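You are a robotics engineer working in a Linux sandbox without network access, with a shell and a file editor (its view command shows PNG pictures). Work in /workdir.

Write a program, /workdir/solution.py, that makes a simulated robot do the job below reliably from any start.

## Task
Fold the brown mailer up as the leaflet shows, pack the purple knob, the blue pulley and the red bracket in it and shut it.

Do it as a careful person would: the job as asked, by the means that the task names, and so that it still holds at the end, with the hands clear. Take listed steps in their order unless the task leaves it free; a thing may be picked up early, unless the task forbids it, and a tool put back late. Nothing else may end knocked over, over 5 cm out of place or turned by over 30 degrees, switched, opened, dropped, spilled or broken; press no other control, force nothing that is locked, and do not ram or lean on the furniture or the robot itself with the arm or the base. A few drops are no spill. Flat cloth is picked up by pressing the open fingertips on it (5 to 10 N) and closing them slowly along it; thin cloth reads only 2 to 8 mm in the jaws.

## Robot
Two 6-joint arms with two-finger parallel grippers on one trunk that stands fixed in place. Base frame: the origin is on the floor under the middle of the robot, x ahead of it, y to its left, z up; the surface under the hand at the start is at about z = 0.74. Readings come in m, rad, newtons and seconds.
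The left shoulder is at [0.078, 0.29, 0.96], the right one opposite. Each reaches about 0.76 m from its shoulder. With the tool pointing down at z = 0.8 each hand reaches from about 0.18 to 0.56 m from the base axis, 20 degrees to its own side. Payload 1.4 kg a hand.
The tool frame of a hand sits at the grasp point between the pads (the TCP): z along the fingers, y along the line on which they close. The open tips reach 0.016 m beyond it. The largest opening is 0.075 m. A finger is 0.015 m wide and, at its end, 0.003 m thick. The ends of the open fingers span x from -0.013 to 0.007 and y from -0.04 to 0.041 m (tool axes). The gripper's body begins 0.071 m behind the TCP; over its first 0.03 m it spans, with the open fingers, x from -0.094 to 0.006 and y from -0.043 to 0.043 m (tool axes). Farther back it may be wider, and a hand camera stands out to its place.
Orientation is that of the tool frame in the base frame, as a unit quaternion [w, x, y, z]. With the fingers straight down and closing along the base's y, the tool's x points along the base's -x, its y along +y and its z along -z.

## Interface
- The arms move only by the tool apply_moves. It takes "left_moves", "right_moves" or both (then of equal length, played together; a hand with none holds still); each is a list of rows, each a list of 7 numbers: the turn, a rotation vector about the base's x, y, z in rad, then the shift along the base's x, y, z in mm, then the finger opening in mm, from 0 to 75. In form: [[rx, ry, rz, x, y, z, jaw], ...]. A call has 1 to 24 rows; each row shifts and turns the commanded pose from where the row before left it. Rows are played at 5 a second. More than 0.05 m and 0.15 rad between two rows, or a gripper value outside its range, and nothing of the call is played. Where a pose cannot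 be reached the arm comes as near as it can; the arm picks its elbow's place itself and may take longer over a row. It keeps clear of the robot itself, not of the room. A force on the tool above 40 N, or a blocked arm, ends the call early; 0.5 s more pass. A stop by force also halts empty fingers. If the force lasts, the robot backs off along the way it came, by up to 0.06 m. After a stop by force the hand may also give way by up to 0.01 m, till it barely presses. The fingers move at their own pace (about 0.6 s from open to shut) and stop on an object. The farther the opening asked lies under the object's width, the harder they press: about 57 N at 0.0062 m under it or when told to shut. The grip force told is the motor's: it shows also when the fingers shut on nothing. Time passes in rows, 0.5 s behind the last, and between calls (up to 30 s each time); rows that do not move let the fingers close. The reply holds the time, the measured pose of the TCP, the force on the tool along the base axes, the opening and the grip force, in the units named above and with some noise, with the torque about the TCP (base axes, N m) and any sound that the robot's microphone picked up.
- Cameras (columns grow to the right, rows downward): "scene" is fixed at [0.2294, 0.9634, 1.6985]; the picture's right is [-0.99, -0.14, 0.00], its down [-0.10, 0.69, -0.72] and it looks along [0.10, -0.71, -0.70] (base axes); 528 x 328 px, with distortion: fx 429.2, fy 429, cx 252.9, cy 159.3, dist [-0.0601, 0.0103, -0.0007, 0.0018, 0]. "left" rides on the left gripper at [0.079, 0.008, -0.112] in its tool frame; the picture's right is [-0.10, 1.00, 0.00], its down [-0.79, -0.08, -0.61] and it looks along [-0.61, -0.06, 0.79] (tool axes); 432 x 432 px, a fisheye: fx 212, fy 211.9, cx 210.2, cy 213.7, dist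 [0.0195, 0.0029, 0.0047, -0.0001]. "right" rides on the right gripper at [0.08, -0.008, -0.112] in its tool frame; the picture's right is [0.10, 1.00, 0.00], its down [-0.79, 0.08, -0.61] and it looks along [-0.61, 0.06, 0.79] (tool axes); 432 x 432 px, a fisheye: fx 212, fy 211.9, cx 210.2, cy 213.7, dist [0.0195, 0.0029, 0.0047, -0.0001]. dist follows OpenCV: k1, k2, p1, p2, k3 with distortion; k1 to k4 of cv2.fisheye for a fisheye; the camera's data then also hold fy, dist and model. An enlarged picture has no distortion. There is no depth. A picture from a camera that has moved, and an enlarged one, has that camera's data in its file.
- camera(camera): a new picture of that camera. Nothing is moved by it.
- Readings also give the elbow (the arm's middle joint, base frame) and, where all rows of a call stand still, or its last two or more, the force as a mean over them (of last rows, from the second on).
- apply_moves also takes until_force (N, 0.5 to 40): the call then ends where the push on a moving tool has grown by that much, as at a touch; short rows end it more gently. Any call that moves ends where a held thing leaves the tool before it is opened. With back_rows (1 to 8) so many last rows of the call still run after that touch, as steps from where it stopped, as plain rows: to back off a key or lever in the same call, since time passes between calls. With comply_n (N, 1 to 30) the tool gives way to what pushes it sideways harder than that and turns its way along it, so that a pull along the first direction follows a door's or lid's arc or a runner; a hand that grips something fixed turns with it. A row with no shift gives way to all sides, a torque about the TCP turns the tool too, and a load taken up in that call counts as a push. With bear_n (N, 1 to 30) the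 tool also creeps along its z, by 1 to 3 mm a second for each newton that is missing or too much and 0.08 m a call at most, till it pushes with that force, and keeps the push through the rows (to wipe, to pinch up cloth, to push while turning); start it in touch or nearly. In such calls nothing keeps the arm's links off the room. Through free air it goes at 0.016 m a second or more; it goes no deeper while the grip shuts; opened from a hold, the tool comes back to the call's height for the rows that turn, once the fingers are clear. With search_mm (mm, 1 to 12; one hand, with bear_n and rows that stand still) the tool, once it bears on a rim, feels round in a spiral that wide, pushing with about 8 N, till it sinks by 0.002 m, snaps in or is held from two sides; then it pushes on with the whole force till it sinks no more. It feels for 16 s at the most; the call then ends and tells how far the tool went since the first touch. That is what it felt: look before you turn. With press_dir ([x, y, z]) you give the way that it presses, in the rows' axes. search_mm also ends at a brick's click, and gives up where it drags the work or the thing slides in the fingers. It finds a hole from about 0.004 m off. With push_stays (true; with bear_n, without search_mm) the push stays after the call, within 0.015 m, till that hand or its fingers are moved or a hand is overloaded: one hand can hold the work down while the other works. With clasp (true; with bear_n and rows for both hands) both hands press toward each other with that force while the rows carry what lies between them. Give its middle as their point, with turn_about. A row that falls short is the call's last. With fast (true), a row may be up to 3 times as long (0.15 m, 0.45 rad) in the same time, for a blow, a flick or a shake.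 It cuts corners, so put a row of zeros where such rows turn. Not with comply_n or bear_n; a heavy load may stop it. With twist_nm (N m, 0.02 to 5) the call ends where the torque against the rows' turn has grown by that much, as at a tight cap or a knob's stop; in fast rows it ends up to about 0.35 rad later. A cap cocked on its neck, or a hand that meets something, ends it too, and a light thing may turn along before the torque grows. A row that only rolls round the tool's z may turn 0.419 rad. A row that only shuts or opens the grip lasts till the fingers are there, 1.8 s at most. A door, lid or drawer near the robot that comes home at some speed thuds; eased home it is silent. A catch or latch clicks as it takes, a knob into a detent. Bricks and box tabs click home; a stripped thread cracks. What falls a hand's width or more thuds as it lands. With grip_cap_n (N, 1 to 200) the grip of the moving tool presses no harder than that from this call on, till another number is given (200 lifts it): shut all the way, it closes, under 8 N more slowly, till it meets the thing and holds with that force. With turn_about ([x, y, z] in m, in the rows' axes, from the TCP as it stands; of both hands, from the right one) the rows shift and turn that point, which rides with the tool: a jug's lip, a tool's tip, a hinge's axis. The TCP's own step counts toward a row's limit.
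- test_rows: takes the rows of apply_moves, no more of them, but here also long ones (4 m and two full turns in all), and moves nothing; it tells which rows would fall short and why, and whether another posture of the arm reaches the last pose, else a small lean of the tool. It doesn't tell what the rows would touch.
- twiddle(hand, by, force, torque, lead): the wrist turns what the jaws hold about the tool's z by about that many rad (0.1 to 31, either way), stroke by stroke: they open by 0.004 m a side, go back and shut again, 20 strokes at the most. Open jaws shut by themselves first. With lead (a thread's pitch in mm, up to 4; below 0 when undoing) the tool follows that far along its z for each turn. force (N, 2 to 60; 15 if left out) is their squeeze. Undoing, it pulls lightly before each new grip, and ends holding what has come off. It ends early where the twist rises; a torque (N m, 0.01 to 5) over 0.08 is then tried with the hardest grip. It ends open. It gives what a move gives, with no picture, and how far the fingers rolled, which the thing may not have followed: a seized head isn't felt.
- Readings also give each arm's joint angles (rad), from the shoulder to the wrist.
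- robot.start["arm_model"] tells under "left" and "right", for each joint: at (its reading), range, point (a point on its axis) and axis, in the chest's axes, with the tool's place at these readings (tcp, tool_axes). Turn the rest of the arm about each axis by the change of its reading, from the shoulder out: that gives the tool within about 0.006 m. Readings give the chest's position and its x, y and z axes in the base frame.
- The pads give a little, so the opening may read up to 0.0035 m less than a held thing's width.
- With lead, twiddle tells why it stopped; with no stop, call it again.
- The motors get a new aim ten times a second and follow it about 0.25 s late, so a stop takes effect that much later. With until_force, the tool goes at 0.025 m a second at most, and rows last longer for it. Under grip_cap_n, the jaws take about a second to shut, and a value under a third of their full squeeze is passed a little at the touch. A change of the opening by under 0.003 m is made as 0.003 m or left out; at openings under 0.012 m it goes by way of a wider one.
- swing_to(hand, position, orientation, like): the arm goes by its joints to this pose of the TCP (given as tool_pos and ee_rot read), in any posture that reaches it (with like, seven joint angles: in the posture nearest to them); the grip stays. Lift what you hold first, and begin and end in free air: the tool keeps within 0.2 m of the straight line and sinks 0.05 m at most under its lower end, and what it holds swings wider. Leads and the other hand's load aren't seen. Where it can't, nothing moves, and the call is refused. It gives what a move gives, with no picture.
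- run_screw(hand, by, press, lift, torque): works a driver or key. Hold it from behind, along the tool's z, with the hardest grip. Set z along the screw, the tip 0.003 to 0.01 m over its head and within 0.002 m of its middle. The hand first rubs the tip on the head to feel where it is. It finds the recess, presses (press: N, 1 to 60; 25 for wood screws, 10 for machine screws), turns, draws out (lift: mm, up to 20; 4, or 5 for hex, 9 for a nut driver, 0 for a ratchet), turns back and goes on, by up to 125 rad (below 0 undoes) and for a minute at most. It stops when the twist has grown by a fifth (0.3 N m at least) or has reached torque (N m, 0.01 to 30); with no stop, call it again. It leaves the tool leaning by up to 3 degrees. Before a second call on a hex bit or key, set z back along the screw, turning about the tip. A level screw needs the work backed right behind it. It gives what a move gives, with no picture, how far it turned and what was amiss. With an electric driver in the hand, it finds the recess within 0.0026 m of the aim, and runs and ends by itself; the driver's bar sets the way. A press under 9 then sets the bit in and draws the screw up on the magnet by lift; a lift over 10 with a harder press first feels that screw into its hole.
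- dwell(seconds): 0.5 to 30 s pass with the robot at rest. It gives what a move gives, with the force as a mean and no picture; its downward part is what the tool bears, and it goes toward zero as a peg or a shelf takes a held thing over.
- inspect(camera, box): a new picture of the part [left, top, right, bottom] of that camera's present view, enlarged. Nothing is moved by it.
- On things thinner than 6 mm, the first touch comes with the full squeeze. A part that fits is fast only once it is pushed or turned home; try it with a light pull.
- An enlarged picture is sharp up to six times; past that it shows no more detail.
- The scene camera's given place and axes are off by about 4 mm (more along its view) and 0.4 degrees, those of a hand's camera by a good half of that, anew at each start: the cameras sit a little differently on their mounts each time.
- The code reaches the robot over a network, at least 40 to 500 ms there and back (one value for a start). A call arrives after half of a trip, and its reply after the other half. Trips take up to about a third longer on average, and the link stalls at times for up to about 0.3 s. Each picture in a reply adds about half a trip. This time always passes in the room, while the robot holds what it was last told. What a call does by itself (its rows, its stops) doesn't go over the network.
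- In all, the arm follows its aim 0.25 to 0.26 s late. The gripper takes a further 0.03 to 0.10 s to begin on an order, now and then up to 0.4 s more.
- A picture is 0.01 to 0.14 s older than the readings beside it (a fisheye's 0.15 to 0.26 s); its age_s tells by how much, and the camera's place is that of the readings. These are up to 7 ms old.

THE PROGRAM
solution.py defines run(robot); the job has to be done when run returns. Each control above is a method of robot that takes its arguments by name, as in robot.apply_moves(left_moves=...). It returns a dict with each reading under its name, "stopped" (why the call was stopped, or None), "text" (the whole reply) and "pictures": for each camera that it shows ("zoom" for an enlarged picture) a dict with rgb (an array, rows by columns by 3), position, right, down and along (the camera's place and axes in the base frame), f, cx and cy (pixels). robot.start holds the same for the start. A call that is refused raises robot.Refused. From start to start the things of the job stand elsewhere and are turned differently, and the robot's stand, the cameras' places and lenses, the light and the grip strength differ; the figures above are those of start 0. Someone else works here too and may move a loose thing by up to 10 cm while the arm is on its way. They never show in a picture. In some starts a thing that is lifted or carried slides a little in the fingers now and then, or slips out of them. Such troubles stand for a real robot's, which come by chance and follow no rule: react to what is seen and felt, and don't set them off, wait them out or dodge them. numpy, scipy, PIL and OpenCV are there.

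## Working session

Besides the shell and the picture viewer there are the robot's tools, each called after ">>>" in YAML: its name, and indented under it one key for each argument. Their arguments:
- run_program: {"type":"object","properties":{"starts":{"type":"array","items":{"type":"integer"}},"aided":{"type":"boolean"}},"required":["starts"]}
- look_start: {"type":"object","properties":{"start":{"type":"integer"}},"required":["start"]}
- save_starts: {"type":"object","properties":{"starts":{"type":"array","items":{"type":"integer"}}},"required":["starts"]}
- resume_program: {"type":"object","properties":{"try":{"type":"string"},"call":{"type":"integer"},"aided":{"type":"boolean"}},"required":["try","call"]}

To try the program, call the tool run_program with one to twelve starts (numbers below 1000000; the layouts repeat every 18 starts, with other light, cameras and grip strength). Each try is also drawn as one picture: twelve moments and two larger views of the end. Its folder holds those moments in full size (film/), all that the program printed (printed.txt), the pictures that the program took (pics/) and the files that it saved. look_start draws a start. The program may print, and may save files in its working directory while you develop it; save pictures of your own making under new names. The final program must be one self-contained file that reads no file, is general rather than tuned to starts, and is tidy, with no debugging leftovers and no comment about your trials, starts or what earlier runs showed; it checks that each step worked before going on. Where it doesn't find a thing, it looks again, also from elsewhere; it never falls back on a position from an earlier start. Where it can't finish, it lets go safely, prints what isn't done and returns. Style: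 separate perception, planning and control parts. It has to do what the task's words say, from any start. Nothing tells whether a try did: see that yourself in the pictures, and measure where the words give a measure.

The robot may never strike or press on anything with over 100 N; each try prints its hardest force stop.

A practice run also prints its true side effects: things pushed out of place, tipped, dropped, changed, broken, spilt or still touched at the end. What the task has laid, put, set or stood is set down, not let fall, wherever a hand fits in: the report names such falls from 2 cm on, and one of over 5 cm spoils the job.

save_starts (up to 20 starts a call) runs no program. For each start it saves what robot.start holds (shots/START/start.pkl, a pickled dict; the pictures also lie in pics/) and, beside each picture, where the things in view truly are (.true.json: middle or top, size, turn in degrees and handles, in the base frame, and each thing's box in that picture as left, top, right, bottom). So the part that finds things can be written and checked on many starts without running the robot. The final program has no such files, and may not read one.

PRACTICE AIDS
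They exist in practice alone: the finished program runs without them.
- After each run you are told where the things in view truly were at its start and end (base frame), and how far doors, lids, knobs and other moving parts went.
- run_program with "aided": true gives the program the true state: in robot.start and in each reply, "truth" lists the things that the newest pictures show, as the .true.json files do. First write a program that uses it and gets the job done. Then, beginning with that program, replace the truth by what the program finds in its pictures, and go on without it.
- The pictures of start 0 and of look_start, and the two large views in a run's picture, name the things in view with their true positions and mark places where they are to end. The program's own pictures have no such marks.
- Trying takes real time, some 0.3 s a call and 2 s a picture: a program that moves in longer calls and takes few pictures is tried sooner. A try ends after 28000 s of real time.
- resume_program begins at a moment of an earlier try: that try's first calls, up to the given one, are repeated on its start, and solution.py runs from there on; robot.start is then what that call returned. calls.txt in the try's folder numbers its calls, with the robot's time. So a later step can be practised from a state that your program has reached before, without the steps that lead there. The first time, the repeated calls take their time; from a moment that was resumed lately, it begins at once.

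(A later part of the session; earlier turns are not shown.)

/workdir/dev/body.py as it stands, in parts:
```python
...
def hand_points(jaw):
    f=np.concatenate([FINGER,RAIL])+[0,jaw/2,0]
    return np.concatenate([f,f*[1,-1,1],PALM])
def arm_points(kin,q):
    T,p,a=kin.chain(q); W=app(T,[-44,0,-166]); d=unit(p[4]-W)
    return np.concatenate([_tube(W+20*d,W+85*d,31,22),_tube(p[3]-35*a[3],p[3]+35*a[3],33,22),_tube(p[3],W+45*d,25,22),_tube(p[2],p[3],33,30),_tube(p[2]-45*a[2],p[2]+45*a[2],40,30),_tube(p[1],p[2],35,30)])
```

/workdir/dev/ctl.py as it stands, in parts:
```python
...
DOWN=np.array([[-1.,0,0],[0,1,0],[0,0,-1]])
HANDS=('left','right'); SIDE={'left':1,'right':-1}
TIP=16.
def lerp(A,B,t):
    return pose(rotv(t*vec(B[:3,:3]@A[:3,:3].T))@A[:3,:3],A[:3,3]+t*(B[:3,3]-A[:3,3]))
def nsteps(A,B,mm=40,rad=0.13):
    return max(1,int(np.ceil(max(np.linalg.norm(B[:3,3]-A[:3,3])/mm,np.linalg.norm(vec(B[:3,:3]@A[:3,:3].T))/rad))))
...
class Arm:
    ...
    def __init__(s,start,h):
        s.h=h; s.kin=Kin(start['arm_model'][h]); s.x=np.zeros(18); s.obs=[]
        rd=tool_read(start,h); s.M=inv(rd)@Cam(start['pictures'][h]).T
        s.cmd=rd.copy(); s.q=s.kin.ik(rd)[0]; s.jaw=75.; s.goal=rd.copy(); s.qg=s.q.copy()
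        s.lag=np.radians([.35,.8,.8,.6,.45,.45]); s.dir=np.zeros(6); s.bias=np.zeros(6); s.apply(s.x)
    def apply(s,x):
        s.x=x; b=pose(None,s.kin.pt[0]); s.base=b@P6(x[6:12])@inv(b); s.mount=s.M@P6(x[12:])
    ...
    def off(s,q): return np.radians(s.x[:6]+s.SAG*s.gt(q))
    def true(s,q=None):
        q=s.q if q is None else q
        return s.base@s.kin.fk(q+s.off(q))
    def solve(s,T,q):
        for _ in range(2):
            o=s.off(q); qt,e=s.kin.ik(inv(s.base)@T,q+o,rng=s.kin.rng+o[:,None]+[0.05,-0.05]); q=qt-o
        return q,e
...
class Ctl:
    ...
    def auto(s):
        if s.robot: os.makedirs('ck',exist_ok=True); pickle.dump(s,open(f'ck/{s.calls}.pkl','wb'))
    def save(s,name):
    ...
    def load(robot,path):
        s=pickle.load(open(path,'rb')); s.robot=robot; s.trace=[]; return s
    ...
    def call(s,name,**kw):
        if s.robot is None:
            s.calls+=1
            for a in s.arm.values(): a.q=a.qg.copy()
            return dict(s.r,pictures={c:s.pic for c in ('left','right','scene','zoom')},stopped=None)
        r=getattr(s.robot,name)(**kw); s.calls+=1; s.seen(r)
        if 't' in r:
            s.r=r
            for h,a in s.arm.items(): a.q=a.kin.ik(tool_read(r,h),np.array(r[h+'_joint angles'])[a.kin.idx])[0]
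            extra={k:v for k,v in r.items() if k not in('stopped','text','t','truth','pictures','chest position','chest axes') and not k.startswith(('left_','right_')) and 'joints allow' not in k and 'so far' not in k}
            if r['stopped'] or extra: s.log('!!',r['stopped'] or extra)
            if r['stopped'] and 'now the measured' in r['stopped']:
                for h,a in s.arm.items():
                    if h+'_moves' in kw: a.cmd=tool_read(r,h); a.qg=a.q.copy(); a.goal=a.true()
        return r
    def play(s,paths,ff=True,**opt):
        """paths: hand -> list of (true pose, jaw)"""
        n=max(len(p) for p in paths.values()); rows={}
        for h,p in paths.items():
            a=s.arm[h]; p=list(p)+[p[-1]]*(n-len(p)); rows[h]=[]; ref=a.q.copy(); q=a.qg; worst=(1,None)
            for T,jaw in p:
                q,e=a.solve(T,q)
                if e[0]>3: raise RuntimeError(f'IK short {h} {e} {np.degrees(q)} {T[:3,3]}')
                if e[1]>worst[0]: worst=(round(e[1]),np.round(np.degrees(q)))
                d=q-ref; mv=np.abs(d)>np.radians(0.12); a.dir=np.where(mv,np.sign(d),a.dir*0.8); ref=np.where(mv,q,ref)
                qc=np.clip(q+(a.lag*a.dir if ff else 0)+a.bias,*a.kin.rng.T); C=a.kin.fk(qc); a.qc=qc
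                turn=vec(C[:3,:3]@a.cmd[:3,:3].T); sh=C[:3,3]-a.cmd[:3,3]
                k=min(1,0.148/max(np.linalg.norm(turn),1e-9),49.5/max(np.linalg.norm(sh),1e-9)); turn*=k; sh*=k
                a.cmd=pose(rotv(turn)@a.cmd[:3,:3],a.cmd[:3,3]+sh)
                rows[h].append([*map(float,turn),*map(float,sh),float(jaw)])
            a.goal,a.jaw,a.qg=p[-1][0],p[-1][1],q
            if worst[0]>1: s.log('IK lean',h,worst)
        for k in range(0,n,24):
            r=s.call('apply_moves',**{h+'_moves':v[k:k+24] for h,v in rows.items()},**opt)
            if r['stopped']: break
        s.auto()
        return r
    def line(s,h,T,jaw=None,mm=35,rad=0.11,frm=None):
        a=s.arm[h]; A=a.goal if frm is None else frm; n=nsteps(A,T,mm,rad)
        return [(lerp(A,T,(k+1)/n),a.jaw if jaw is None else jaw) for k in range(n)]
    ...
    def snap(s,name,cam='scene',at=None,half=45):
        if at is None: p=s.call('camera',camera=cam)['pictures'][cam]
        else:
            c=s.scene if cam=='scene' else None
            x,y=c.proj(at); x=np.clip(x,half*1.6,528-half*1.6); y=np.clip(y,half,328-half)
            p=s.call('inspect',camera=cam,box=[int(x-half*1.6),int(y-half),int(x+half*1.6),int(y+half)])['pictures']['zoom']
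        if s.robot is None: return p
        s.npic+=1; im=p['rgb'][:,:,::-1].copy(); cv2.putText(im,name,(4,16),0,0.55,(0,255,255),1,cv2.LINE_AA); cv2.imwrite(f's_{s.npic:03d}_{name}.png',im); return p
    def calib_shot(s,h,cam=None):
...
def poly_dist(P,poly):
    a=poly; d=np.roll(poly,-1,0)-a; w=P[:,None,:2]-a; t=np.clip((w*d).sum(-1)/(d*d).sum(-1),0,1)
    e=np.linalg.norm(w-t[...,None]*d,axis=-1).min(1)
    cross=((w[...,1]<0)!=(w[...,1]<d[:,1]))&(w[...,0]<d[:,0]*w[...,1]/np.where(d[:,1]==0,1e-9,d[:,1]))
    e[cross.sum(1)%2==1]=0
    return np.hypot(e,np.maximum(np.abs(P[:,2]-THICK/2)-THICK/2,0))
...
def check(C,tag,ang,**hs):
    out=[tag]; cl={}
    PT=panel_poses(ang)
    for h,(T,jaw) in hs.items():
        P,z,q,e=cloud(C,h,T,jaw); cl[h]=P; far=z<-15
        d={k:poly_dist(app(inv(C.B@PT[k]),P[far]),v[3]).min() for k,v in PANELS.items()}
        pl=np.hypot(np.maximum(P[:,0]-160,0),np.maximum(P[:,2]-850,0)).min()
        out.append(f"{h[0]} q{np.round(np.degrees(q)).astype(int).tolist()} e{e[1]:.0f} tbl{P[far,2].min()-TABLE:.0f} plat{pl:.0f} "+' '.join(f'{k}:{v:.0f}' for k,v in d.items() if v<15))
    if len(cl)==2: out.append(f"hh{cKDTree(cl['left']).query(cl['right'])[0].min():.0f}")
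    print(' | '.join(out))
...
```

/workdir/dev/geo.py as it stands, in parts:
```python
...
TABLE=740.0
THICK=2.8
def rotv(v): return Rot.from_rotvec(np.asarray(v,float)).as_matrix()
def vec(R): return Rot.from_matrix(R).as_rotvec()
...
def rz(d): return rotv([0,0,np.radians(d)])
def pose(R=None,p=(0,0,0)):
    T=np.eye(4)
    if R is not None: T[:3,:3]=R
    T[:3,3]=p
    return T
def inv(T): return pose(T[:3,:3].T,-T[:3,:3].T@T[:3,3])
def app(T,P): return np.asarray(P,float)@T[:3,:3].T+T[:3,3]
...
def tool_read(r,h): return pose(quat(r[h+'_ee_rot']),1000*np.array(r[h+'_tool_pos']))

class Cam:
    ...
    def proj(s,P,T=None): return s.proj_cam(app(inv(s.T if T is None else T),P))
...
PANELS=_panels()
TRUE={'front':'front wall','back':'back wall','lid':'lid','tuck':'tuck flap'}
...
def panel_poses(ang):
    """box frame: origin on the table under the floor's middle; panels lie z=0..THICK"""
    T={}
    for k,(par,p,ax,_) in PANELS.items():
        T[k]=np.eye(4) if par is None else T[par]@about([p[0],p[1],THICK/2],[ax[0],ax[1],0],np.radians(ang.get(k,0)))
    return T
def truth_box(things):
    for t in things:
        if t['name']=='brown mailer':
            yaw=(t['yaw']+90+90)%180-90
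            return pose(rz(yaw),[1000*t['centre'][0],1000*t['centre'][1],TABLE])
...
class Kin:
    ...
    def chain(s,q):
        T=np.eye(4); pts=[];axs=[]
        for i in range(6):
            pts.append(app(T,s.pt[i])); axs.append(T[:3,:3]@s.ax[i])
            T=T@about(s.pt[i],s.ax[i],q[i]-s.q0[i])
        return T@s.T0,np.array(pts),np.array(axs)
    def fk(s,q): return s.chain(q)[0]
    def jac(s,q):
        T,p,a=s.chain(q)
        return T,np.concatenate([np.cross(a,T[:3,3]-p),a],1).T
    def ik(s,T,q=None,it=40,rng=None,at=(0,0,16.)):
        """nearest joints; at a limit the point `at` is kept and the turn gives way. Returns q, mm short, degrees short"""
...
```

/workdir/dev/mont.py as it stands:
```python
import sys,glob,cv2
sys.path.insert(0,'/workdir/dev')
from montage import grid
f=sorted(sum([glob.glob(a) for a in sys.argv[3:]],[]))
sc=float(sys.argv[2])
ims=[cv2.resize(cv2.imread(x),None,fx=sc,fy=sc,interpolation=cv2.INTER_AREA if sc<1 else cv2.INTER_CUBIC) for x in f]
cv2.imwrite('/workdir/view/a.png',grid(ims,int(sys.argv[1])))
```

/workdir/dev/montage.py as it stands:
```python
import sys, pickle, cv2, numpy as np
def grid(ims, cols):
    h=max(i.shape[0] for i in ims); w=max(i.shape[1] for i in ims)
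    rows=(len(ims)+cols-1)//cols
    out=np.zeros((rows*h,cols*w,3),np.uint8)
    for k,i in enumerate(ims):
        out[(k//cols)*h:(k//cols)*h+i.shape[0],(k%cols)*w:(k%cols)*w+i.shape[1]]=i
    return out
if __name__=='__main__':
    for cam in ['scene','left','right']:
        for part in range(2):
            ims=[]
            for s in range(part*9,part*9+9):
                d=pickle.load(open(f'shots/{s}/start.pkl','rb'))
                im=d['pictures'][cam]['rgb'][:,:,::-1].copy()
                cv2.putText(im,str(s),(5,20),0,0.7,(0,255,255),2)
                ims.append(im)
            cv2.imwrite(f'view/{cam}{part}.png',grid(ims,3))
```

>>> resume_program:
  try: "012_start13"
  call: 35
  aided: true

```text
start 13: the program ran to its end; ended at 120 s after 13 calls; force stops 0; side effects: mailer is still touched; mailer back is still touched; picture: runs/013_start13/film.png
truly, at the start (base frame, m): brown mailer middle [0.369, -0.002, 0.741], turned -97.0 degrees; purple knob middle [0.638, 0.151, 0.75], turned -125.0 degrees; brown mailer inside top [0.373, -0.003, 0.743], turned -97.0 degrees; blue pulley middle [0.572, -0.274, 0.75], turned 41.0 degrees; red bracket middle [0.464, -0.272, 0.75], turned 70.0 degrees; brown mailer left front ear middle [0.296, 0.13, 0.741], turned to -0.0 degrees (shut 90.0, open 0.0); brown mailer front wall middle [0.28, 0.009, 0.741], turned to 0.0 degrees (shut 90.0, open 0.0); bearing plate middle [0.37, -0.47, 0.744], turned -90.0 degrees; brown mailer left outer wall middle [0.385, 0.124, 0.741], turned to 0.0 degrees (shut 90.0, open 0.0); brown mailer left wall top middle [0.389, 0.157, 0.741], turned to 0.0 degrees (shut 90.0, open 0.0); brown mailer left inner wall middle [0.393, 0.188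, 0.741], turned to 0.0 degrees (shut 90.0, open 0.0); spacer tube middle [0.456, -0.502, 0.763], turned -90.0 degrees; spacer tube middle [0.456, -0.45, 0.763], turned -90.0 degrees; brown mailer left back ear middle [0.473, 0.108, 0.741], turned to 0.0 degrees (shut 90.0, open 0.0); brown mailer right front ear middle [0.266, -0.113, 0.741], turned to -0.0 degrees (shut 90.0, open 0.0); brown mailer back wall middle [0.459, -0.013, 0.741], turned to -0.0 degrees (shut 90.0, open 0.0)
truly, at the end (base frame, m): brown mailer middle [0.374, 0.004, 0.742], turned -97.0 degrees; purple knob middle [0.638, 0.151, 0.75], turned -125.0 degrees; brown mailer inside top [0.378, 0.003, 0.743], turned -97.0 degrees; brown mailer left back ear middle [0.476, 0.102, 0.764], turned to 55.3 degrees (shut 90.0, open 0.0); brown mailer back wall middle [0.464, -0.007, 0.741], turned to -0.0 degrees (shut 90.0, open 0.0); brown mailer right back ear middle [0.448, -0.129, 0.742], turned to 0.0 degrees (shut 90.0, open 0.0); brown mailer left outer wall middle [0.389, 0.13, 0.742], turned to -0.0 degrees (shut 90.0, open 0.0); brown mailer right outer wall middle [0.358, -0.123, 0.742], turned to 0.0 degrees (shut 90.0, open 0.0); brown mailer right lid wing middle [0.54, -0.126, 0.742], turned to 0.0 degrees (shut 90.0, open 0.0); brown mailer left wall top middle [0.393, 0.162, 0.742], turned to -0.0 degrees (shut 90.0, open 0.0); brown mailer lid middle [0.552, -0.018, 0.741], turned to 0.0 degrees (shut 90.0, open 0.0); brown mailer left lid wing middle [0.566, 0.089, 0.742], turned to 0.0 degrees (shut 90.0, open 0.0); brown mailer right wall top middle [0.354, -0.155, 0.742], turned to -0.0 degrees (shut 90.0, open 0.0); brown mailer left inner wall middle [0.397, 0.194, 0.742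], turned to -0.0 degrees (shut 90.0, open 0.0); brown mailer right inner wall middle [0.351, -0.187, 0.742], turned to -0.0 degrees (shut 90.0, open 0.0); brown mailer left front ear middle [0.3, 0.136, 0.742], turned to -0.0 degrees (shut 90.0, open 0.0)
truly, parts that move: brown mailer left front ear turns from 90 (shut) to 0 (open) degrees: -0 at the start, -0 to -0 on the way, -0 at the end; brown mailer front wall turns from 90 (shut) to 0 (open) degrees: 0 at the start, 0 to 0 on the way, -0 at the end; brown mailer left outer wall turns from 90 (shut) to 0 (open) degrees: 0 at the start, 0 to 0 on the way, -0 at the end; brown mailer left wall top turns from 90 (shut) to 0 (open) degrees: 0 at the start, 0 to 0 on the way, -0 at the end; brown mailer left inner wall turns from 90 (shut) to 0 (open) degrees: 0 at the start, 0 to 0 on the way, -0 at the end; brown mailer left back ear turns from 90 (shut) to 0 (open) degrees: 0 at the start, 0 to 164.9 on the way, 55.3 at the end; brown mailer right front ear turns from 90 (shut) to 0 (open) degrees: -0 at the start, -0 to -0 on the way, -0 at the end; brown mailer back wall turns from 90 (shut) to 0 (open) degrees: -0 at the start, -0 to -0 on the way, -0 at the end
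```

```bash
cd /workdir; R=$(ls -d runs/*|tail -1); cat $R/log.txt
```

```text
[37 t=80 w=04:25] dwell l:tip[86.7 44.  17.3] err[ 3.2 -0.5  1.9] F[-4.  3.  0.] {'bearL': 164.9} box [3. 5.] 0 0
[38 t=82 w=04:33] free l:tip[81.8 90.8 36.9] err[-1.7  0.6 -3.8] F[ 4. -2. -0.] {'bearL': 99.2} box [3. 5.] 0 0
[40 t=104 w=05:53] dwell l:tip[85.3 44.3 17.8] err[ 1.8 -0.2  2.4] F[-3.  3.  2.] {'bearL': 164.4} box [3. 5.] 0 0
[41 t=106 w=06:02] free l:tip[81.8 90.2 37.8] err[-1.7  0.  -2.9] F[ 7. -2. -0.] {'bearL': 99.2} box [3. 5.] 0 0
[43 t=111 w=06:19] rev l:tip[ 82.2 126.   34.3] err[-1.3  1.6 -2.3] F[ 8. -3. -1.] {'bearL': 99.1} box [3. 5.] 0 0
[44 t=112 w=06:24] free l:tip[82.4 82.9 35.7] err[-1.1  0.5 -0.9] F[-7.  4.  0.] {'bearL': 99.1} box [4. 6.] 0 0
[45 t=114 w=06:31] rev l:tip[ 82.5 148.5  34.4] err[-1.   1.2 -2.1] F[ 3. -2. -0.] {'bearL': 69.4} box [4. 6.] 0 0
[46 t=116 w=06:37] free l:tip[83.1 92.1 37.7] err[-0.4 -0.2  1.1] F[-6.  3.  0.] {'bearL': 79.8} box [4. 6.] 0 0
[47 t=118 w=06:45] rev l:tip[ 81.4 164.7  18.8] err[-2.1 -2.7 -0.8] F[ 3. -2.  1.] {'bearL': 24.8} box [4. 7.] 0 0
[48 t=120 w=06:53] free l:tip[ 82.7 102.8  36.7] err[-0.8  0.5  0.2] F[-5.  3.  1.] {'bearL': 55.3} box [4. 7.] 0 0
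```

```bash
cd /workdir
cat > /tmp/k.py <<'EOF'
import sys; sys.path.insert(0,'/workdir/dev')
from ctl import *
import glob
D={h:[] for h in HANDS}
for f in glob.glob('/workdir/runs/01[123]_start13/ck/*.pkl'):
    C=pickle.load(open(f,'rb'))
    for h,a in C.arm.items():
        T,J=a.kin.jac(a.q); J[:3]/=1000
        w=np.r_[C.r[h+'_wrist_force'],C.r[h+'_moment']]
        qc=a.kin.ik(a.cmd,a.q)[0]
        D[h].append((qc-a.q,-J.T@w))
for h in HANDS:
    d=np.array([x[0] for x in D[h]]); t=np.array([x[1] for x in D[h]])
    for j in range(6):
        A=np.c_[d[:,j],np.ones(len(d))]; k,*_=np.linalg.lstsq(A,t[:,j],rcond=None)
        print(h,j,k,'res',np.std(A@k-t[:,j]).round(3),'lag deg',np.degrees(np.percentile(d[:,j],[5,25,50,75,95])),'ratio',(t[:,j].mean()/d[:,j].mean()).round(1))
EOF
python3 /tmp/k.py
```

```text
left 0 [26.831  0.116] res 0.232 lag deg [-0.352 -0.282  0.146  0.411  0.578] ratio 99.3
left 1 [-22.692   0.033] res 0.698 lag deg [-1.281 -0.928  0.423  0.936  1.208] ratio 18.5
left 2 [105.724   0.022] res 1.026 lag deg [-1.139 -0.53  -0.069  0.581  0.926] ratio 31.0
left 3 [-45.257  -0.413] res 1.255 lag deg [-1.062 -0.748 -0.546 -0.122  0.744] ratio 9.7
left 4 [11.81  -0.021] res 0.095 lag deg [-0.976 -0.333 -0.135 -0.028  0.361] ratio 17.8
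left 5 [16.477 -0.005] res 0.055 lag deg [-0.544 -0.36   0.266  0.515  0.684] ratio 13.4
right 0 [29.574  0.118] res 0.233 lag deg [0.361 0.507 0.541 0.555 0.586] ratio 43.2
right 1 [86.489 -1.157] res 0.354 lag deg [3.199 3.356 3.486 3.533 3.588] ratio 66.9
right 2 [46.746  0.259] res 0.269 lag deg [0.561 0.624 0.684 0.73  0.863] ratio 69.6
right 3 [23.472  0.085] res 0.126 lag deg [-2.477 -2.296 -2.128 -1.881 -1.663] ratio 21.1
right 4 [10.025  0.142] res 0.103 lag deg [1.622 2.005 2.17  2.35  2.497] ratio 13.9
right 5 [-15.461  -0.218] res 0.03 lag deg [-0.48  -0.401 -0.3   -0.279 -0.161] ratio 23.5
```

```bash
cd /workdir
cat > dev/mv.py <<'EOF'
from geo import *
from pnp import *
from body import *
from ctl import Arm, lerp, nsteps, DOWN, HANDS, SIDE, TIP, poly_dist
from scipy.spatial import cKDTree
import pickle,time,os
from collections import namedtuple
OTHER={'left':'right','right':'left'}
STIFF=np.array([70,70,70,21,14,14.])
Aim=namedtuple('Aim','T jaw push step')
def attitude(yaw,lean=(0,0)):
    return rotv(np.radians([-lean[1],lean[0],0]))@rz(yaw)@DOWN
def low_corner(R,jaw):
    return min((R@[x,y,TIP])[2] for x in(-7,4) for y in(-jaw/2-2.5,jaw/2+2.5))
def aim(B,s,p,yaw=0,lean=(0,0),jaw=0,finger=0,push=(0,0,0),step=30):
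    """p: fingertip in the box frame as the left hand sees it (s=-1 mirrors); z is that of the tip's lowest corner"""
    m=np.array([1,s,1]); R=attitude(s*yaw,(lean[0],s*lean[1])); f=s*finger
    at=np.array([-1.5,f*jaw/2,TIP]); ys=(at[1],at[1]+2.5*f) if f else (-jaw/2-2.5,jaw/2+2.5)
    t=np.array(p,float)*m-R@at; t[2]=p[2]-min((R@[x,y,TIP])[2] for x in(-7,4) for y in ys)
    return Aim(B@pose(R,t),jaw,B[:3,:3]@(np.array(push,float)*m),step)
class Mv:
    def __init__(s,robot):
        s.robot=robot; s.start=s.r=robot.start; s.arm={h:Arm(robot.start,h) for h in HANDS}; s.calls=0; s.truth={}; s.seen(robot.start); s.npic=0; s.pic=robot.start['pictures']['left']; s.fix()
    def fix(s):
        for a in s.arm.values():
            if not hasattr(a,'push'): a.push=np.zeros(3)
        if not hasattr(s,'ang'): s.ang={}
    def __getstate__(s):
        d={k:v for k,v in s.__dict__.items() if k not in('robot','start','trace')}; d['r']={k:v for k,v in s.r.items() if k!='pictures'}; return d
    def auto(s):
        if s.robot: os.makedirs('ck',exist_ok=True); pickle.dump(s,open(f'ck/{s.calls}.pkl','wb'))
    @staticmethod
    def load(robot,run,call=None):
        import glob
        d=glob.glob(f'/workdir/runs/{run:03d}_*')[0]
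        o=pickle.load(open(f'{d}/ck/{call}.pkl' if call else f'{d}/ck_cal.pkl','rb')); s=Mv.__new__(Mv); s.__dict__.update(o.__dict__); s.robot=robot or None; s.fix(); return s
    def log(s,*a):
        if s.robot:
            with open('log.txt','a') as f: print(f"[{s.calls} t{s.r.get('t',0):.0f}]",*a,file=f)
    def seen(s,r):
        s.fresh=[]
        for t in r.get('truth',[]): s.truth[t['name']]=t; s.fresh.append(t['name'])
    def angles(s):
        return {k:round(s.truth['brown mailer '+v]['now']) for k,v in TRUE.items() if 'brown mailer '+v in s.fresh}
    def call(s,name,**kw):
        if s.robot is None:
            s.calls+=1
            for a in s.arm.values(): a.q=a.qg.copy()
            return dict(s.r,pictures={c:s.pic for c in ('left','right','scene','zoom')},stopped=None)
        r=getattr(s.robot,name)(**kw); s.calls+=1; s.seen(r)
        if 't' in r:
            s.r=r
            for h,a in s.arm.items(): a.q=a.kin.ik(tool_read(r,h),np.array(r[h+'_joint angles'])[a.kin.idx])[0]
            extra={k:v for k,v in r.items() if k not in('stopped','text','t','truth','pictures','chest position','chest axes') and not k.startswith(('left_','right_')) and 'joints allow' not in k and 'so far' not in k}
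            if r['stopped'] or extra: s.log('!!',r['stopped'] or '',extra)
            if r['stopped'] and 'now the measured' in r['stopped']:
                for h,a in s.arm.items():
                    if h+'_moves' in kw: a.cmd=tool_read(r,h); a.qg=a.q.copy(); a.goal=a.true(); a.push=np.zeros(3)
        s.auto()
        return r
    def rows(s,h,aims):
        a=s.arm[h]; A=Aim(a.goal,a.jaw,a.push,0); out=[]
        for b in aims:
            n=max(nsteps(A.T,b.T,b.step,0.11),int(np.ceil(np.linalg.norm(b.push-A.push)/6)),int(np.ceil(abs(b.jaw-A.jaw)/25)))
            for t in np.arange(1,n+1)/n: out.append((lerp(A.T,b.T,t),A.jaw+(b.jaw-A.jaw)*t,A.push+(b.push-A.push)*t))
            A=b
        return out
    def move(s,aims,tag='',wait=0,**opt):
        paths={h:s.rows(h,v) for h,v in aims.items()}
        n=max(len(p) for p in paths.values())+wait; rows={}; Q={}
        for h,p in paths.items():
            a=s.arm[h]; p=p+[p[-1]]*(n-len(p)); rows[h]=[]; ref=a.qg.copy(); q=a.qg; worst=(1,None); Q[h]=[]
            for T,jaw,push in p:
                q,e=a.solve(T,q); Q[h].append((q,jaw))
                if e[0]>3: raise RuntimeError(f'IK short {h} {e} {np.degrees(q)} {T[:3,3]}')
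                if e[1]>worst[0]: worst=(round(e[1]),np.round(np.degrees(q)))
                d=q-ref; mv=np.abs(d)>np.radians(0.12); a.dir=np.where(mv,np.sign(d),a.dir*0.8); ref=np.where(mv,q,ref)
                F,pt,ax=a.kin.chain(q); bias=np.cross(ax,app(F,[0,0,TIP])-pt)@push/1000/STIFF
                C=a.kin.fk(np.clip(q+a.lag*a.dir+bias,*a.kin.rng.T))
                turn=vec(C[:3,:3]@a.cmd[:3,:3].T); sh=C[:3,3]-a.cmd[:3,3]
                k=min(1,0.148/max(np.linalg.norm(turn),1e-9),49.5/max(np.linalg.norm(sh),1e-9)); turn*=k; sh*=k
                a.cmd=pose(rotv(turn)@a.cmd[:3,:3],a.cmd[:3,3]+sh)
                rows[h].append([*map(float,turn),*map(float,sh),float(jaw)])
            a.goal,a.jaw,a.push=p[-1]; a.qg=q
            if worst[0]>1: s.log('IK lean',h,worst) if s.robot else print('   IK lean',h,worst)
        if s.robot is None: s.clear(tag,Q,n)
        for k in range(0,n,24):
            r=s.call('apply_moves',**{h+'_moves':v[k:k+24] for h,v in rows.items()},**opt)
            if r['stopped']: break
        if tag and s.robot: s.status(tag,*aims)
        return r
    def cloud(s,h,q,jaw):
        a=s.arm[h]; H=hand_points(jaw); A=app(a.base,arm_points(a.kin,q+a.off(q)))
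        return np.concatenate([app(a.true(q),H),A]),np.r_[H[:,2],np.full(len(A),-300)]
    def clear(s,tag,Q,n):
        m={}; PT=panel_poses(s.ang)
        def low(k,v): m[k]=min(m.get(k,1e9),v)
        for i in sorted(set(range(0,n,2))|{n-1}):
            cl={}
            for h in HANDS:
                q,jaw=Q[h][i] if h in Q else (s.arm[h].qg,s.arm[h].jaw); P,z=s.cloud(h,q,jaw); cl[h]=P
                if h in Q:
                    far=P[z<-25]; low(h[0]+'.tbl',far[:,2].min()-TABLE); low(h[0]+'.plat',np.hypot(np.maximum(P[:,0]-160,0),np.maximum(P[:,2]-850,0)).min())
                    for k,v in PANELS.items():
                        if k not in getattr(s,'touch',()): low(h[0]+'.'+k,poly_dist(app(inv(s.B@PT[k]),far),v[3]).min())
            low('hh',cKDTree(cl['left']).query(cl['right'])[0].min())
        lim=lambda k:35 if k.endswith('plat') else 25 if k=='hh' else 10
        print(f'{tag or "-"} n{n}',' '.join(f'{k}:{v:.0f}' for k,v in m.items() if v<lim(k)),*[np.round(np.degrees(Q[h][-1][0])).astype(int).tolist() for h in Q if os.environ.get('Q')])
    def dwell(s,t,tag=''):
        s.call('dwell',seconds=t)
        if tag and s.robot: s.status(tag)
    def err(s,h):
        a=s.arm[h]; return app(a.true(),[0,0,TIP])-app(a.goal,[0,0,TIP])
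    def level(s,h,z=0):
        """the lowest fingertip corner rests at height z over the table"""
        if s.robot is None: return
        a=s.arm[h]; T=a.true(); d=T[2,3]+low_corner(T[:3,:3],a.jaw)-TABLE-z
        a.x=a.x.copy(); a.x[8]-=d; a.apply(a.x); a.goal=a.true(a.qg); s.log('level',h,round(d,1)); s.auto()
    def status(s,tag,*hs):
        f=lambda v:','.join(f'{x:.0f}' for x in v); R=s.B[:3,:3].T
        o=' '.join(f"{h[0]}:e({f(R@s.err(h))}) F({f(R@s.r[h+'_wrist_force'])})"+(f" w{1000*s.r[h+'_grip_width']:.1f}" if abs(1000*s.r[h+'_grip_width']-s.arm[h].jaw)>1.5 else '') for h in hs)
        t=s.truth['brown mailer']; b=inv(s.B)@truth_box([t]); A=s.angles(); old=s.__dict__.setdefault('shown',{})
        ch={k:v for k,v in A.items() if abs(v-old.get(k,0))>1}; old.update(ch)
        s.log(tag,o,' '.join(f'{k}={v}' for k,v in ch.items()),f"box({f(b[:2,3])},{np.degrees(vec(b[:3,:3])[2]):.0f})",f"tilt{t['tilt']}" if t['tilt'] else '')
    def locate(s):
        if s.robot: s.B=truth_box([s.truth['brown mailer']]); s.auto()
    def look(s,h): return Cam(s.call('camera',camera=h)['pictures'][h])
    def snap(s,name,at=(0,0,30),half=55):
        if s.robot is None: return
        x,y=s.scene.proj(app(s.B,at)); x=np.clip(x,half*1.5,528-half*1.5); y=np.clip(y,half,328-half)
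        p=s.call('inspect',camera='scene',box=[int(x-half*1.5),int(y-half),int(x+half*1.5),int(y+half)])['pictures']['zoom']
        s.npic+=1; im=p['rgb'][:,:,::-1].copy(); cv2.putText(im,f'{s.calls} {name}',(4,16),0,0.55,(0,255,255),1,cv2.LINE_AA); cv2.imwrite(f's_{s.npic:03d}_{name}.png',im)
EOF
cat > dev/dry.py <<'EOF'
"""dry run of solution.py: python3 dev/dry.py"""
import sys,os,runpy
sys.path.insert(0,'/workdir/dev')
os.makedirs('/tmp/dry',exist_ok=True); os.chdir('/tmp/dry')
runpy.run_path('/workdir/solution.py')['run'](None)
EOF
cat > dev/steps.py <<'EOF'
from mv import *
cosd=lambda a:np.cos(np.radians(a)); sind=lambda a:np.sin(np.radians(a))
def at(C,h,**fixed):
    return lambda p,**kw:aim(C.B,SIDE[h],p,**{**fixed,**kw})
def hold(C,h,u,v,force=15,**kw):
    f=at(C,h,**kw)
    return [f((u,v,25))],[f((u,v,THICK),step=10),f((u,v,THICK),push=(0,0,-force))]
def pry(C,h,hinge,out,R,rise=42,others=({},{}),yaw=0,finger=1,extra=(0,0),above=80):
    """lift the free edge that lies R beyond the hinge point in direction out"""
    o=np.array(out,float); f=at(C,h,yaw=yaw,lean=7*o+extra,jaw=60,finger=finger)
    P=lambda x,z:(*(np.array(hinge)+o*x),z); push=(*(-4*o),0)
    C.move({h:[f(P(R+7,above)),f(P(R+7,15))],**others[0]},'above')
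    C.move({h:[f(P(R+7,-3),step=5)],**others[1]},'touch'); C.level(h); C.locate()
    f=at(C,h,yaw=yaw,lean=7*o+extra,jaw=60,finger=finger)
    C.move({h:[f(P(R+7,-1)),f(P(R,-1),step=4),f(P(R,-1),push=np.array(push)/2),f(P(R,-1),push=push)]},'edge')
    C.move({h:[f(P(R*cosd(a),R*sind(a)),push=push,step=5) for a in np.linspace(0,rise,5)[1:]]},'carry')
    return f,P
def back_wall(C,h='left'):
    o=OTHER[h]
    up,down=hold(C,o,-35,15,yaw=-70,lean=(-20,25),jaw=20)
    C.touch=('wingL','lid','back','tuck','bearL')
    f,P=pry(C,h,(185,87),(0,1),49,45,({o:up},{o:down}))
    w=at(C,h,lean=(0,55))
    C.move({h:[f(P(60,40),step=12),w((185,152,30)),w((185,146,3),step=8)]},'ready')
    C.move({h:[w((185,112,3),step=6)]},'wedge')
    arc=lambda a,r,v,**kw:w((61.5+r*cosd(a),v,r*sind(a)),step=10,**kw)
    C.move({h:[arc(10,120,100),arc(25,110,88)]},'a25'); C.snap('a25',(100,50,40))
    C.move({h:[arc(40,90,80),arc(55,72,78)]},'a55'); C.snap('a55',(100,50,40))
    C.move({h:[arc(70,60,76),arc(85,52,76)]},'a85')
    C.move({h:[arc(100,50,76),arc(115,50,76)]},'a115'); C.snap('a115',(30,0,60))
    C.move({h:[arc(128,50,76),arc(140,50,76)]},'a140'); C.snap('a140',(30,0,60))
    C.dwell(2)
    C.move({h:[arc(110,50,76),arc(80,55,76),arc(50,70,80),w((110,170,60))]},'free')
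EOF
cat > solution.py <<'EOF'
import sys; sys.path.insert(0,'/workdir/dev')
from steps import *
def run(robot):
    C=Mv.load(robot,6)
    back_wall(C)
EOF
Q=1 python3 dev/dry.py
```

```text
Traceback (most recent call last):
  File "/workdir/dev/dry.py", line 5, in <module>
    runpy.run_path('/workdir/solution.py')['run'](None)
    ~~~~~~~~~~~~~~~~~~~~~~~~~~~~~~~~~~~~~~~~~~~~~^^^^^^
  File "/workdir/solution.py", line 5, in run
    back_wall(C)
    ~~~~~~~~~^^^
  File "/workdir/dev/steps.py", line 22, in back_wall
    f,P=pry(C,h,(185,87),(0,1),49,45,({o:up},{o:down}))
        ~~~^^^^^^^^^^^^^^^^^^^^^^^^^^^^^^^^^^^^^^^^^^^^
  File "/workdir/dev/steps.py", line 12, in pry
    C.move({h:[f(P(R+7,above)),f(P(R+7,15))],**others[0]},'above')
    ~~~~~~^^^^^^^^^^^^^^^^^^^^^^^^^^^^^^^^^^^^^^^^^^^^^^^^^^^^^^^^
  File "/workdir/dev/mv.py", line 75, in move
    if e[0]>3: raise RuntimeError(f'IK short {h} {e} {np.degrees(q)} {T[:3,3]}')
               ^^^^^^^^^^^^^^^^^^^^^^^^^^^^^^^^^^^^^^^^^^^^^^^^^^^^^^^^^^^^^^^^^
RuntimeError: IK short left (np.float64(6.238076616379467), np.float64(3.3274036256178516)) [20.505 78.792  6.486 85.135 83.793 12.729] [539.039  98.846 849.859]
```

```bash
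cd /workdir; sed -i 's/({o:up},{o:down}))/({o:up},{o:down}),extra=(-15,0),above=60)/' dev/steps.py; Q=1 python3 dev/dry.py 2>&1 | tail -20
```

```text
above n12  [22, 63, 54, 42, 87, 13] [45, 28, 124, 3, 89, -14]
touch n6  [22, 65, 55, 39, 87, 13] [46, 32, 125, -2, 89, -14]
edge n5  [22, 65, 54, 40, 87, 14]
carry n9  [24, 64, 49, 47, 87, 15]
Traceback (most recent call last):
  File "/workdir/dev/dry.py", line 5, in <module>
    runpy.run_path('/workdir/solution.py')['run'](None)
    ~~~~~~~~~~~~~~~~~~~~~~~~~~~~~~~~~~~~~~~~~~~~~^^^^^^
  File "/workdir/solution.py", line 5, in run
    back_wall(C)
    ~~~~~~~~~^^^
  File "/workdir/dev/steps.py", line 24, in back_wall
    C.move({h:[f(P(60,40),step=12),w((185,152,30)),w((185,146,3),step=8)]},'ready')
    ~~~~~~^^^^^^^^^^^^^^^^^^^^^^^^^^^^^^^^^^^^^^^^^^^^^^^^^^^^^^^^^^^^^^^^^^^^^^^^^
  File "/workdir/dev/mv.py", line 75, in move
    if e[0]>3: raise RuntimeError(f'IK short {h} {e} {np.degrees(q)} {T[:3,3]}')
               ^^^^^^^^^^^^^^^^^^^^^^^^^^^^^^^^^^^^^^^^^^^^^^^^^^^^^^^^^^^^^^^^^
RuntimeError: IK short left (np.float64(5.422414303004117), np.float64(1.601727765268068)) [ 5.03  92.617  5.895 74.843 40.691 -2.09 ] [569.988 133.877 783.608]
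```

```bash
cd /workdir; cat > /tmp/lay.py <<'EOF'
import sys; sys.path.insert(0,'/workdir/dev')
from geo import *
import json,pickle
from montage import grid
ims=[]
for s in range(18):
    th={t['name']+str(t.get('centre')):t for c in ['scene','left','right'] for t in json.load(open(f'/workdir/shots/{s}/pics/000_{c}.true.json'))['things']}
    th=list(th.values()); B=truth_box(th)
    it={t['name'].split()[1]:1000*np.array(t['centre']) for t in th if t['name'] in('purple knob','blue pulley','red bracket')}
    print(s,B[:2,3].round(),round(np.degrees(vec(B[:3,:3])[2])),' '.join(f"{k[:2]}:{v[:2].round().astype(int).tolist()}/{app(inv(B),v)[:2].round().astype(int).tolist()}" for k,v in it.items()))
    d=pickle.load(open(f'/workdir/shots/{s}/start.pkl','rb')); cam=Cam(d['pictures']['scene'])
    X,Y=np.meshgrid(np.arange(850,50,-3.),np.arange(700,-600,-3.),indexing='ij')
    px=cam.proj(np.stack([X,Y,X*0+740],-1)).astype('f4'); im=cv2.remap(cam.rgb[:,:,::-1],px[...,0],px[...,1],cv2.INTER_LINEAR)
    P=lambda p:(int((700-p[1])/3),int((850-p[0])/3))
    for k,v in PANELS.items():
        cv2.polylines(im,[np.array([P(app(B,[*p,0])) for p in v[3]])],True,(0,255,255),1)
    cv2.drawMarker(im,P((385,0)),(255,255,255),0,10); cv2.line(im,P((160,440)),P((160,-440)),(0,0,255))
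    cv2.putText(im,str(s),(4,16),0,.6,(255,255,255),2); ims.append(im)
cv2.imwrite('/workdir/view/a.png',grid(ims,4))
EOF
python3 /tmp/lay.py
```

```text
0 [273.  50.] -21 kn:[479, 291]/[106, 299] pu:[318, -201]/[132, -218] br:[453, -226]/[267, -193]
1 [350. -34.] -13 kn:[526, 186]/[122, 254] pu:[433, -296]/[140, -237] br:[284, -303]/[-4, -277]
2 [334. -41.] -17 kn:[512, 137]/[118, 222] pu:[494, -355]/[245, -254] br:[346, -380]/[111, -321]
3 [389.  52.] -17 kn:[637, 262]/[176, 273] pu:[462, -197]/[143, -217] br:[375, -237]/[71, -280]
4 [320. -10.] 19 kn:[521, 238]/[271, 169] pu:[534, -234]/[129, -281] br:[287, -295]/[-124, -259]
5 [ 279. -103.] 7 kn:[529, 101]/[273, 172] pu:[413, -350]/[103, -261] br:[512, -269]/[211, -193]
6 [303.  69.] 1 kn:[469, 276]/[170, 204] pu:[396, -212]/[88, -283] br:[497, -188]/[189, -260]
7 [306. -10.] -26 kn:[511, 165]/[108, 247] pu:[425, -283]/[227, -193] br:[344, -264]/[146, -212]
8 [262. -45.] 12 kn:[536, 225]/[324, 207] pu:[521, -147]/[232, -154] br:[489, -226]/[184, -224]
9 [329.  55.] -23 kn:[509, 237]/[95, 238] pu:[555, -232]/[320, -176] br:[389, -203]/[156, -214]
10 [277. 174.] 5 kn:[406, 378]/[146, 192] pu:[563, -15]/[268, -213] br:[371, -174]/[63, -355]
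11 [253. -44.] -8 kn:[511, 213]/[220, 290] pu:[536, -252]/[309, -167] br:[425, -301]/[206, -231]
12 [355.  -9.] 37 kn:[619, 214]/[345, 19] pu:[280, -224]/[-189, -127] br:[534, -237]/[6, -290]
13 [369.  -2.] -7 kn:[638, 151]/[248, 185] pu:[572, -274]/[235, -245] br:[464, -272]/[127, -256]
14 [327. 101.] -8 kn:[488, 296]/[132, 216] pu:[379, -214]/[95, -305] br:[459, -208]/[174, -288]
15 [252. 252.] 18 kn:[203, 532]/[40, 281] pu:[420, 90]/[110, -206] br:[350, -79]/[-9, -345]
16 [286.  96.] -21 kn:[506, 277]/[141, 248] pu:[436, -224]/[255, -245] br:[216, -187]/[36, -289]
17 [374. -89.] 2 kn:[559, 200]/[195, 282] pu:[263, -311]/[-119, -218] br:[521, -280]/[140, -196]
```

View /workdir/view/a.png

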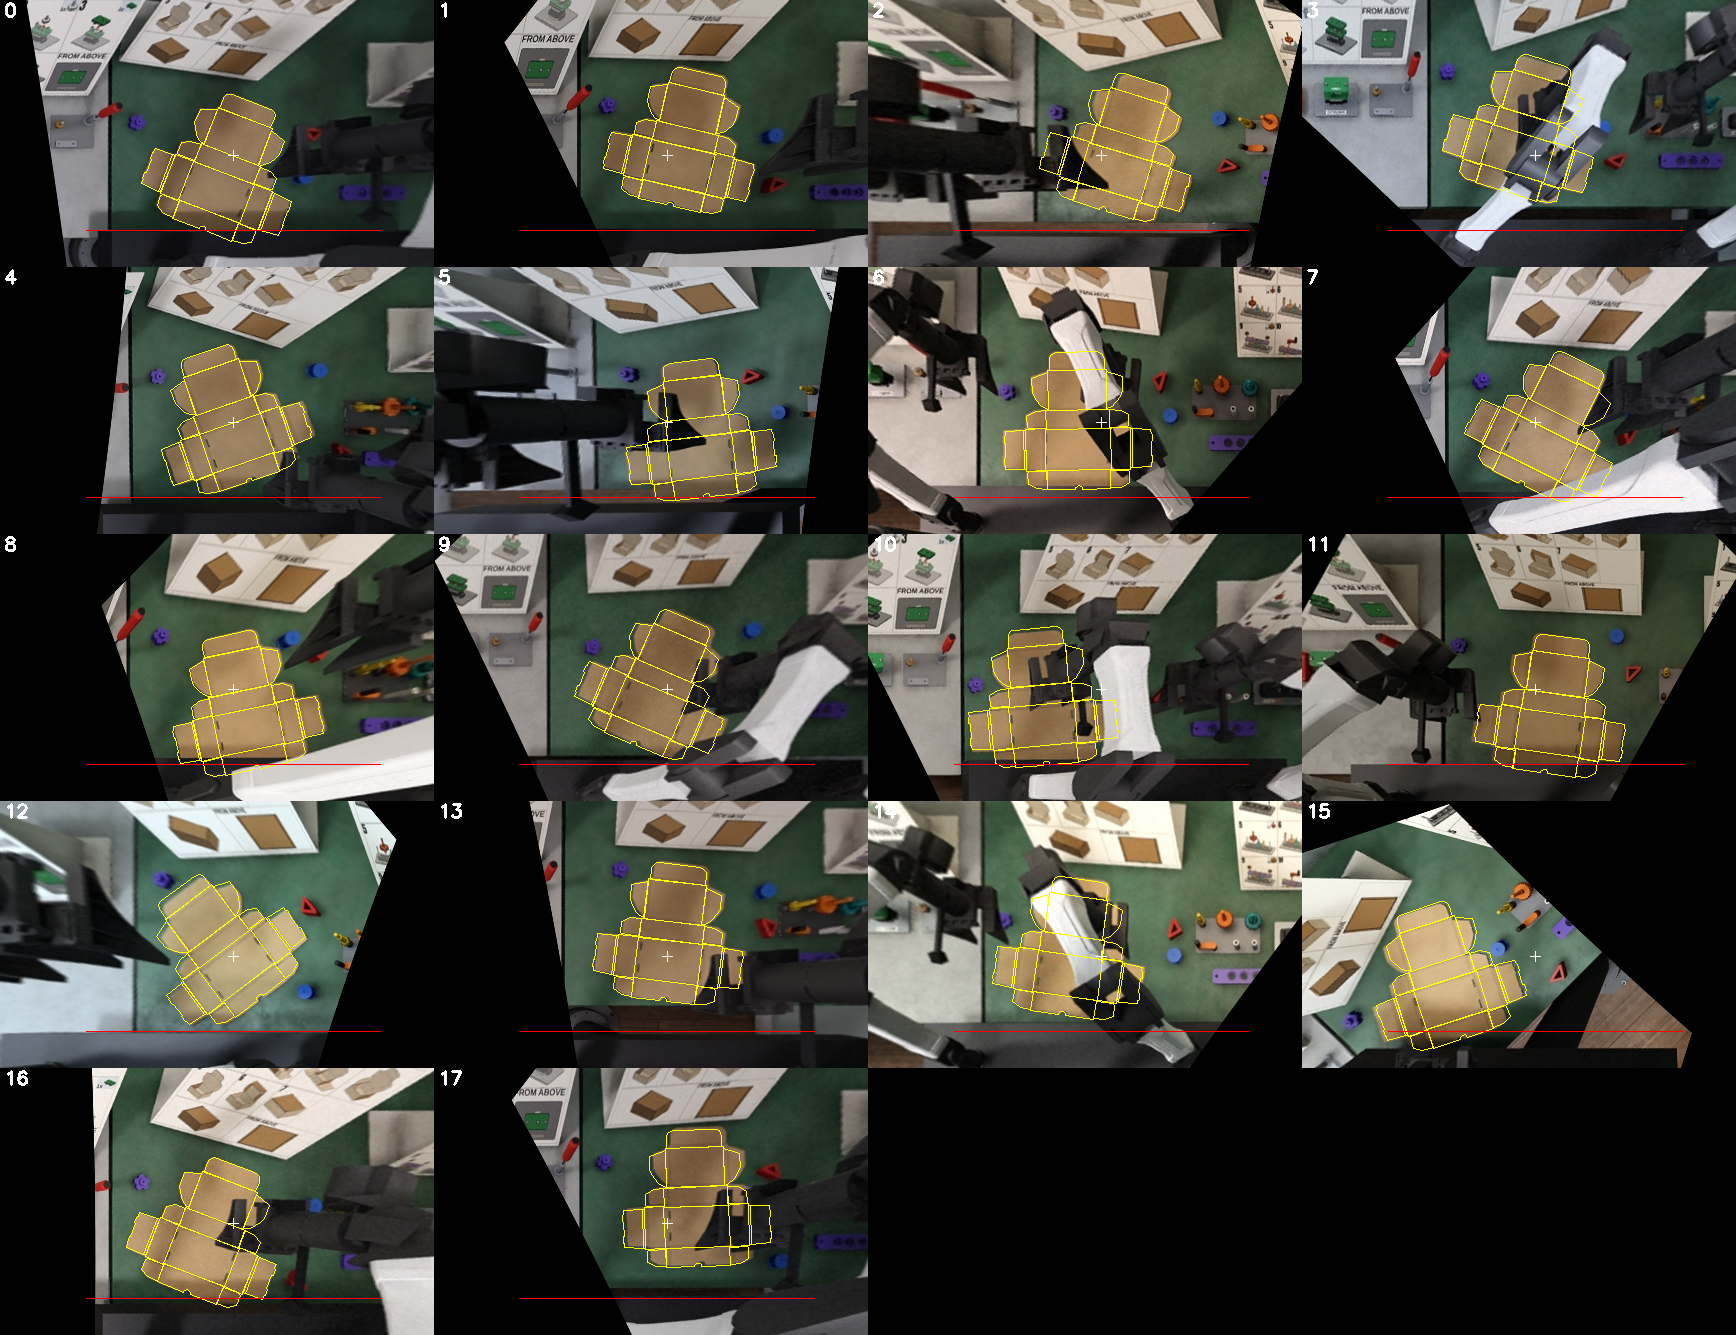

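```bash
cd /workdir; cat > /tmp/lay2.py <<'EOF'
import sys; sys.path.insert(0,'/workdir/dev')
from geo import *
import json,pickle
for s in range(18):
    th={t['name']+str(t.get('centre')):t for c in ['scene','left','right'] for t in json.load(open(f'/workdir/shots/{s}/pics/000_{c}.true.json'))['things']}
    th=list(th.values()); B=truth_box(th)
    o=[t for t in th if 'mailer' not in t['name'] and 'centre' in t and t['name'] not in('purple knob','blue pulley','red bracket') and 'foot_top_z' in t]
    o=[t for t in o if t['foot_top_z'][1]>0.775]
    o.sort(key=lambda t:np.linalg.norm(1000*np.array(t['centre'][:2])-B[:2,3]))
    print(s,B[:2,3].round(),' '.join(f"{t['name'][:12]}{(1000*np.array(t['centre'][:2])).round().astype(int).tolist()}h{1000*t['foot_top_z'][1]-740:.0f}" for t in o[:4]))
EOF
python3 /tmp/lay2.py; python3 dev/mont.py 3 1.2 shots/{0,7,9,14,15,12}/pics/000_scene.png
```

```text
0 [273.  50.] crank[356, -310]h49 spool pinion[426, -296]h65
1 [350. -34.] spool pinion[426, -396]h65 crank[356, -410]h49
2 [334. -41.] 
3 [389.  52.] 
4 [320. -10.] crank[356, -360]h49 spool pinion[426, -346]h65
5 [ 279. -103.] 
6 [303.  69.] 
7 [306. -10.] crank[356, -410]h49 spool pinion[426, -396]h65 crank gear[426, -466]h83
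8 [262. -45.] crank[356, -360]h49 spool pinion[426, -346]h65
9 [329.  55.] spacer tube[406, -400]h43 spacer tube[406, -452]h43 double gear[476, -448]h65
10 [277. 174.] crank[356, -260]h49
11 [253. -44.] crank[356, -410]h49 spacer tube[356, -500]h43 spacer tube[356, -552]h43
12 [355.  -9.] crank[356, -360]h49
13 [369.  -2.] spacer tube[456, -450]h43 spacer tube[456, -502]h43
14 [327. 101.] 
15 [252. 252.] 
16 [286.  96.] 
17 [374. -89.] 
```

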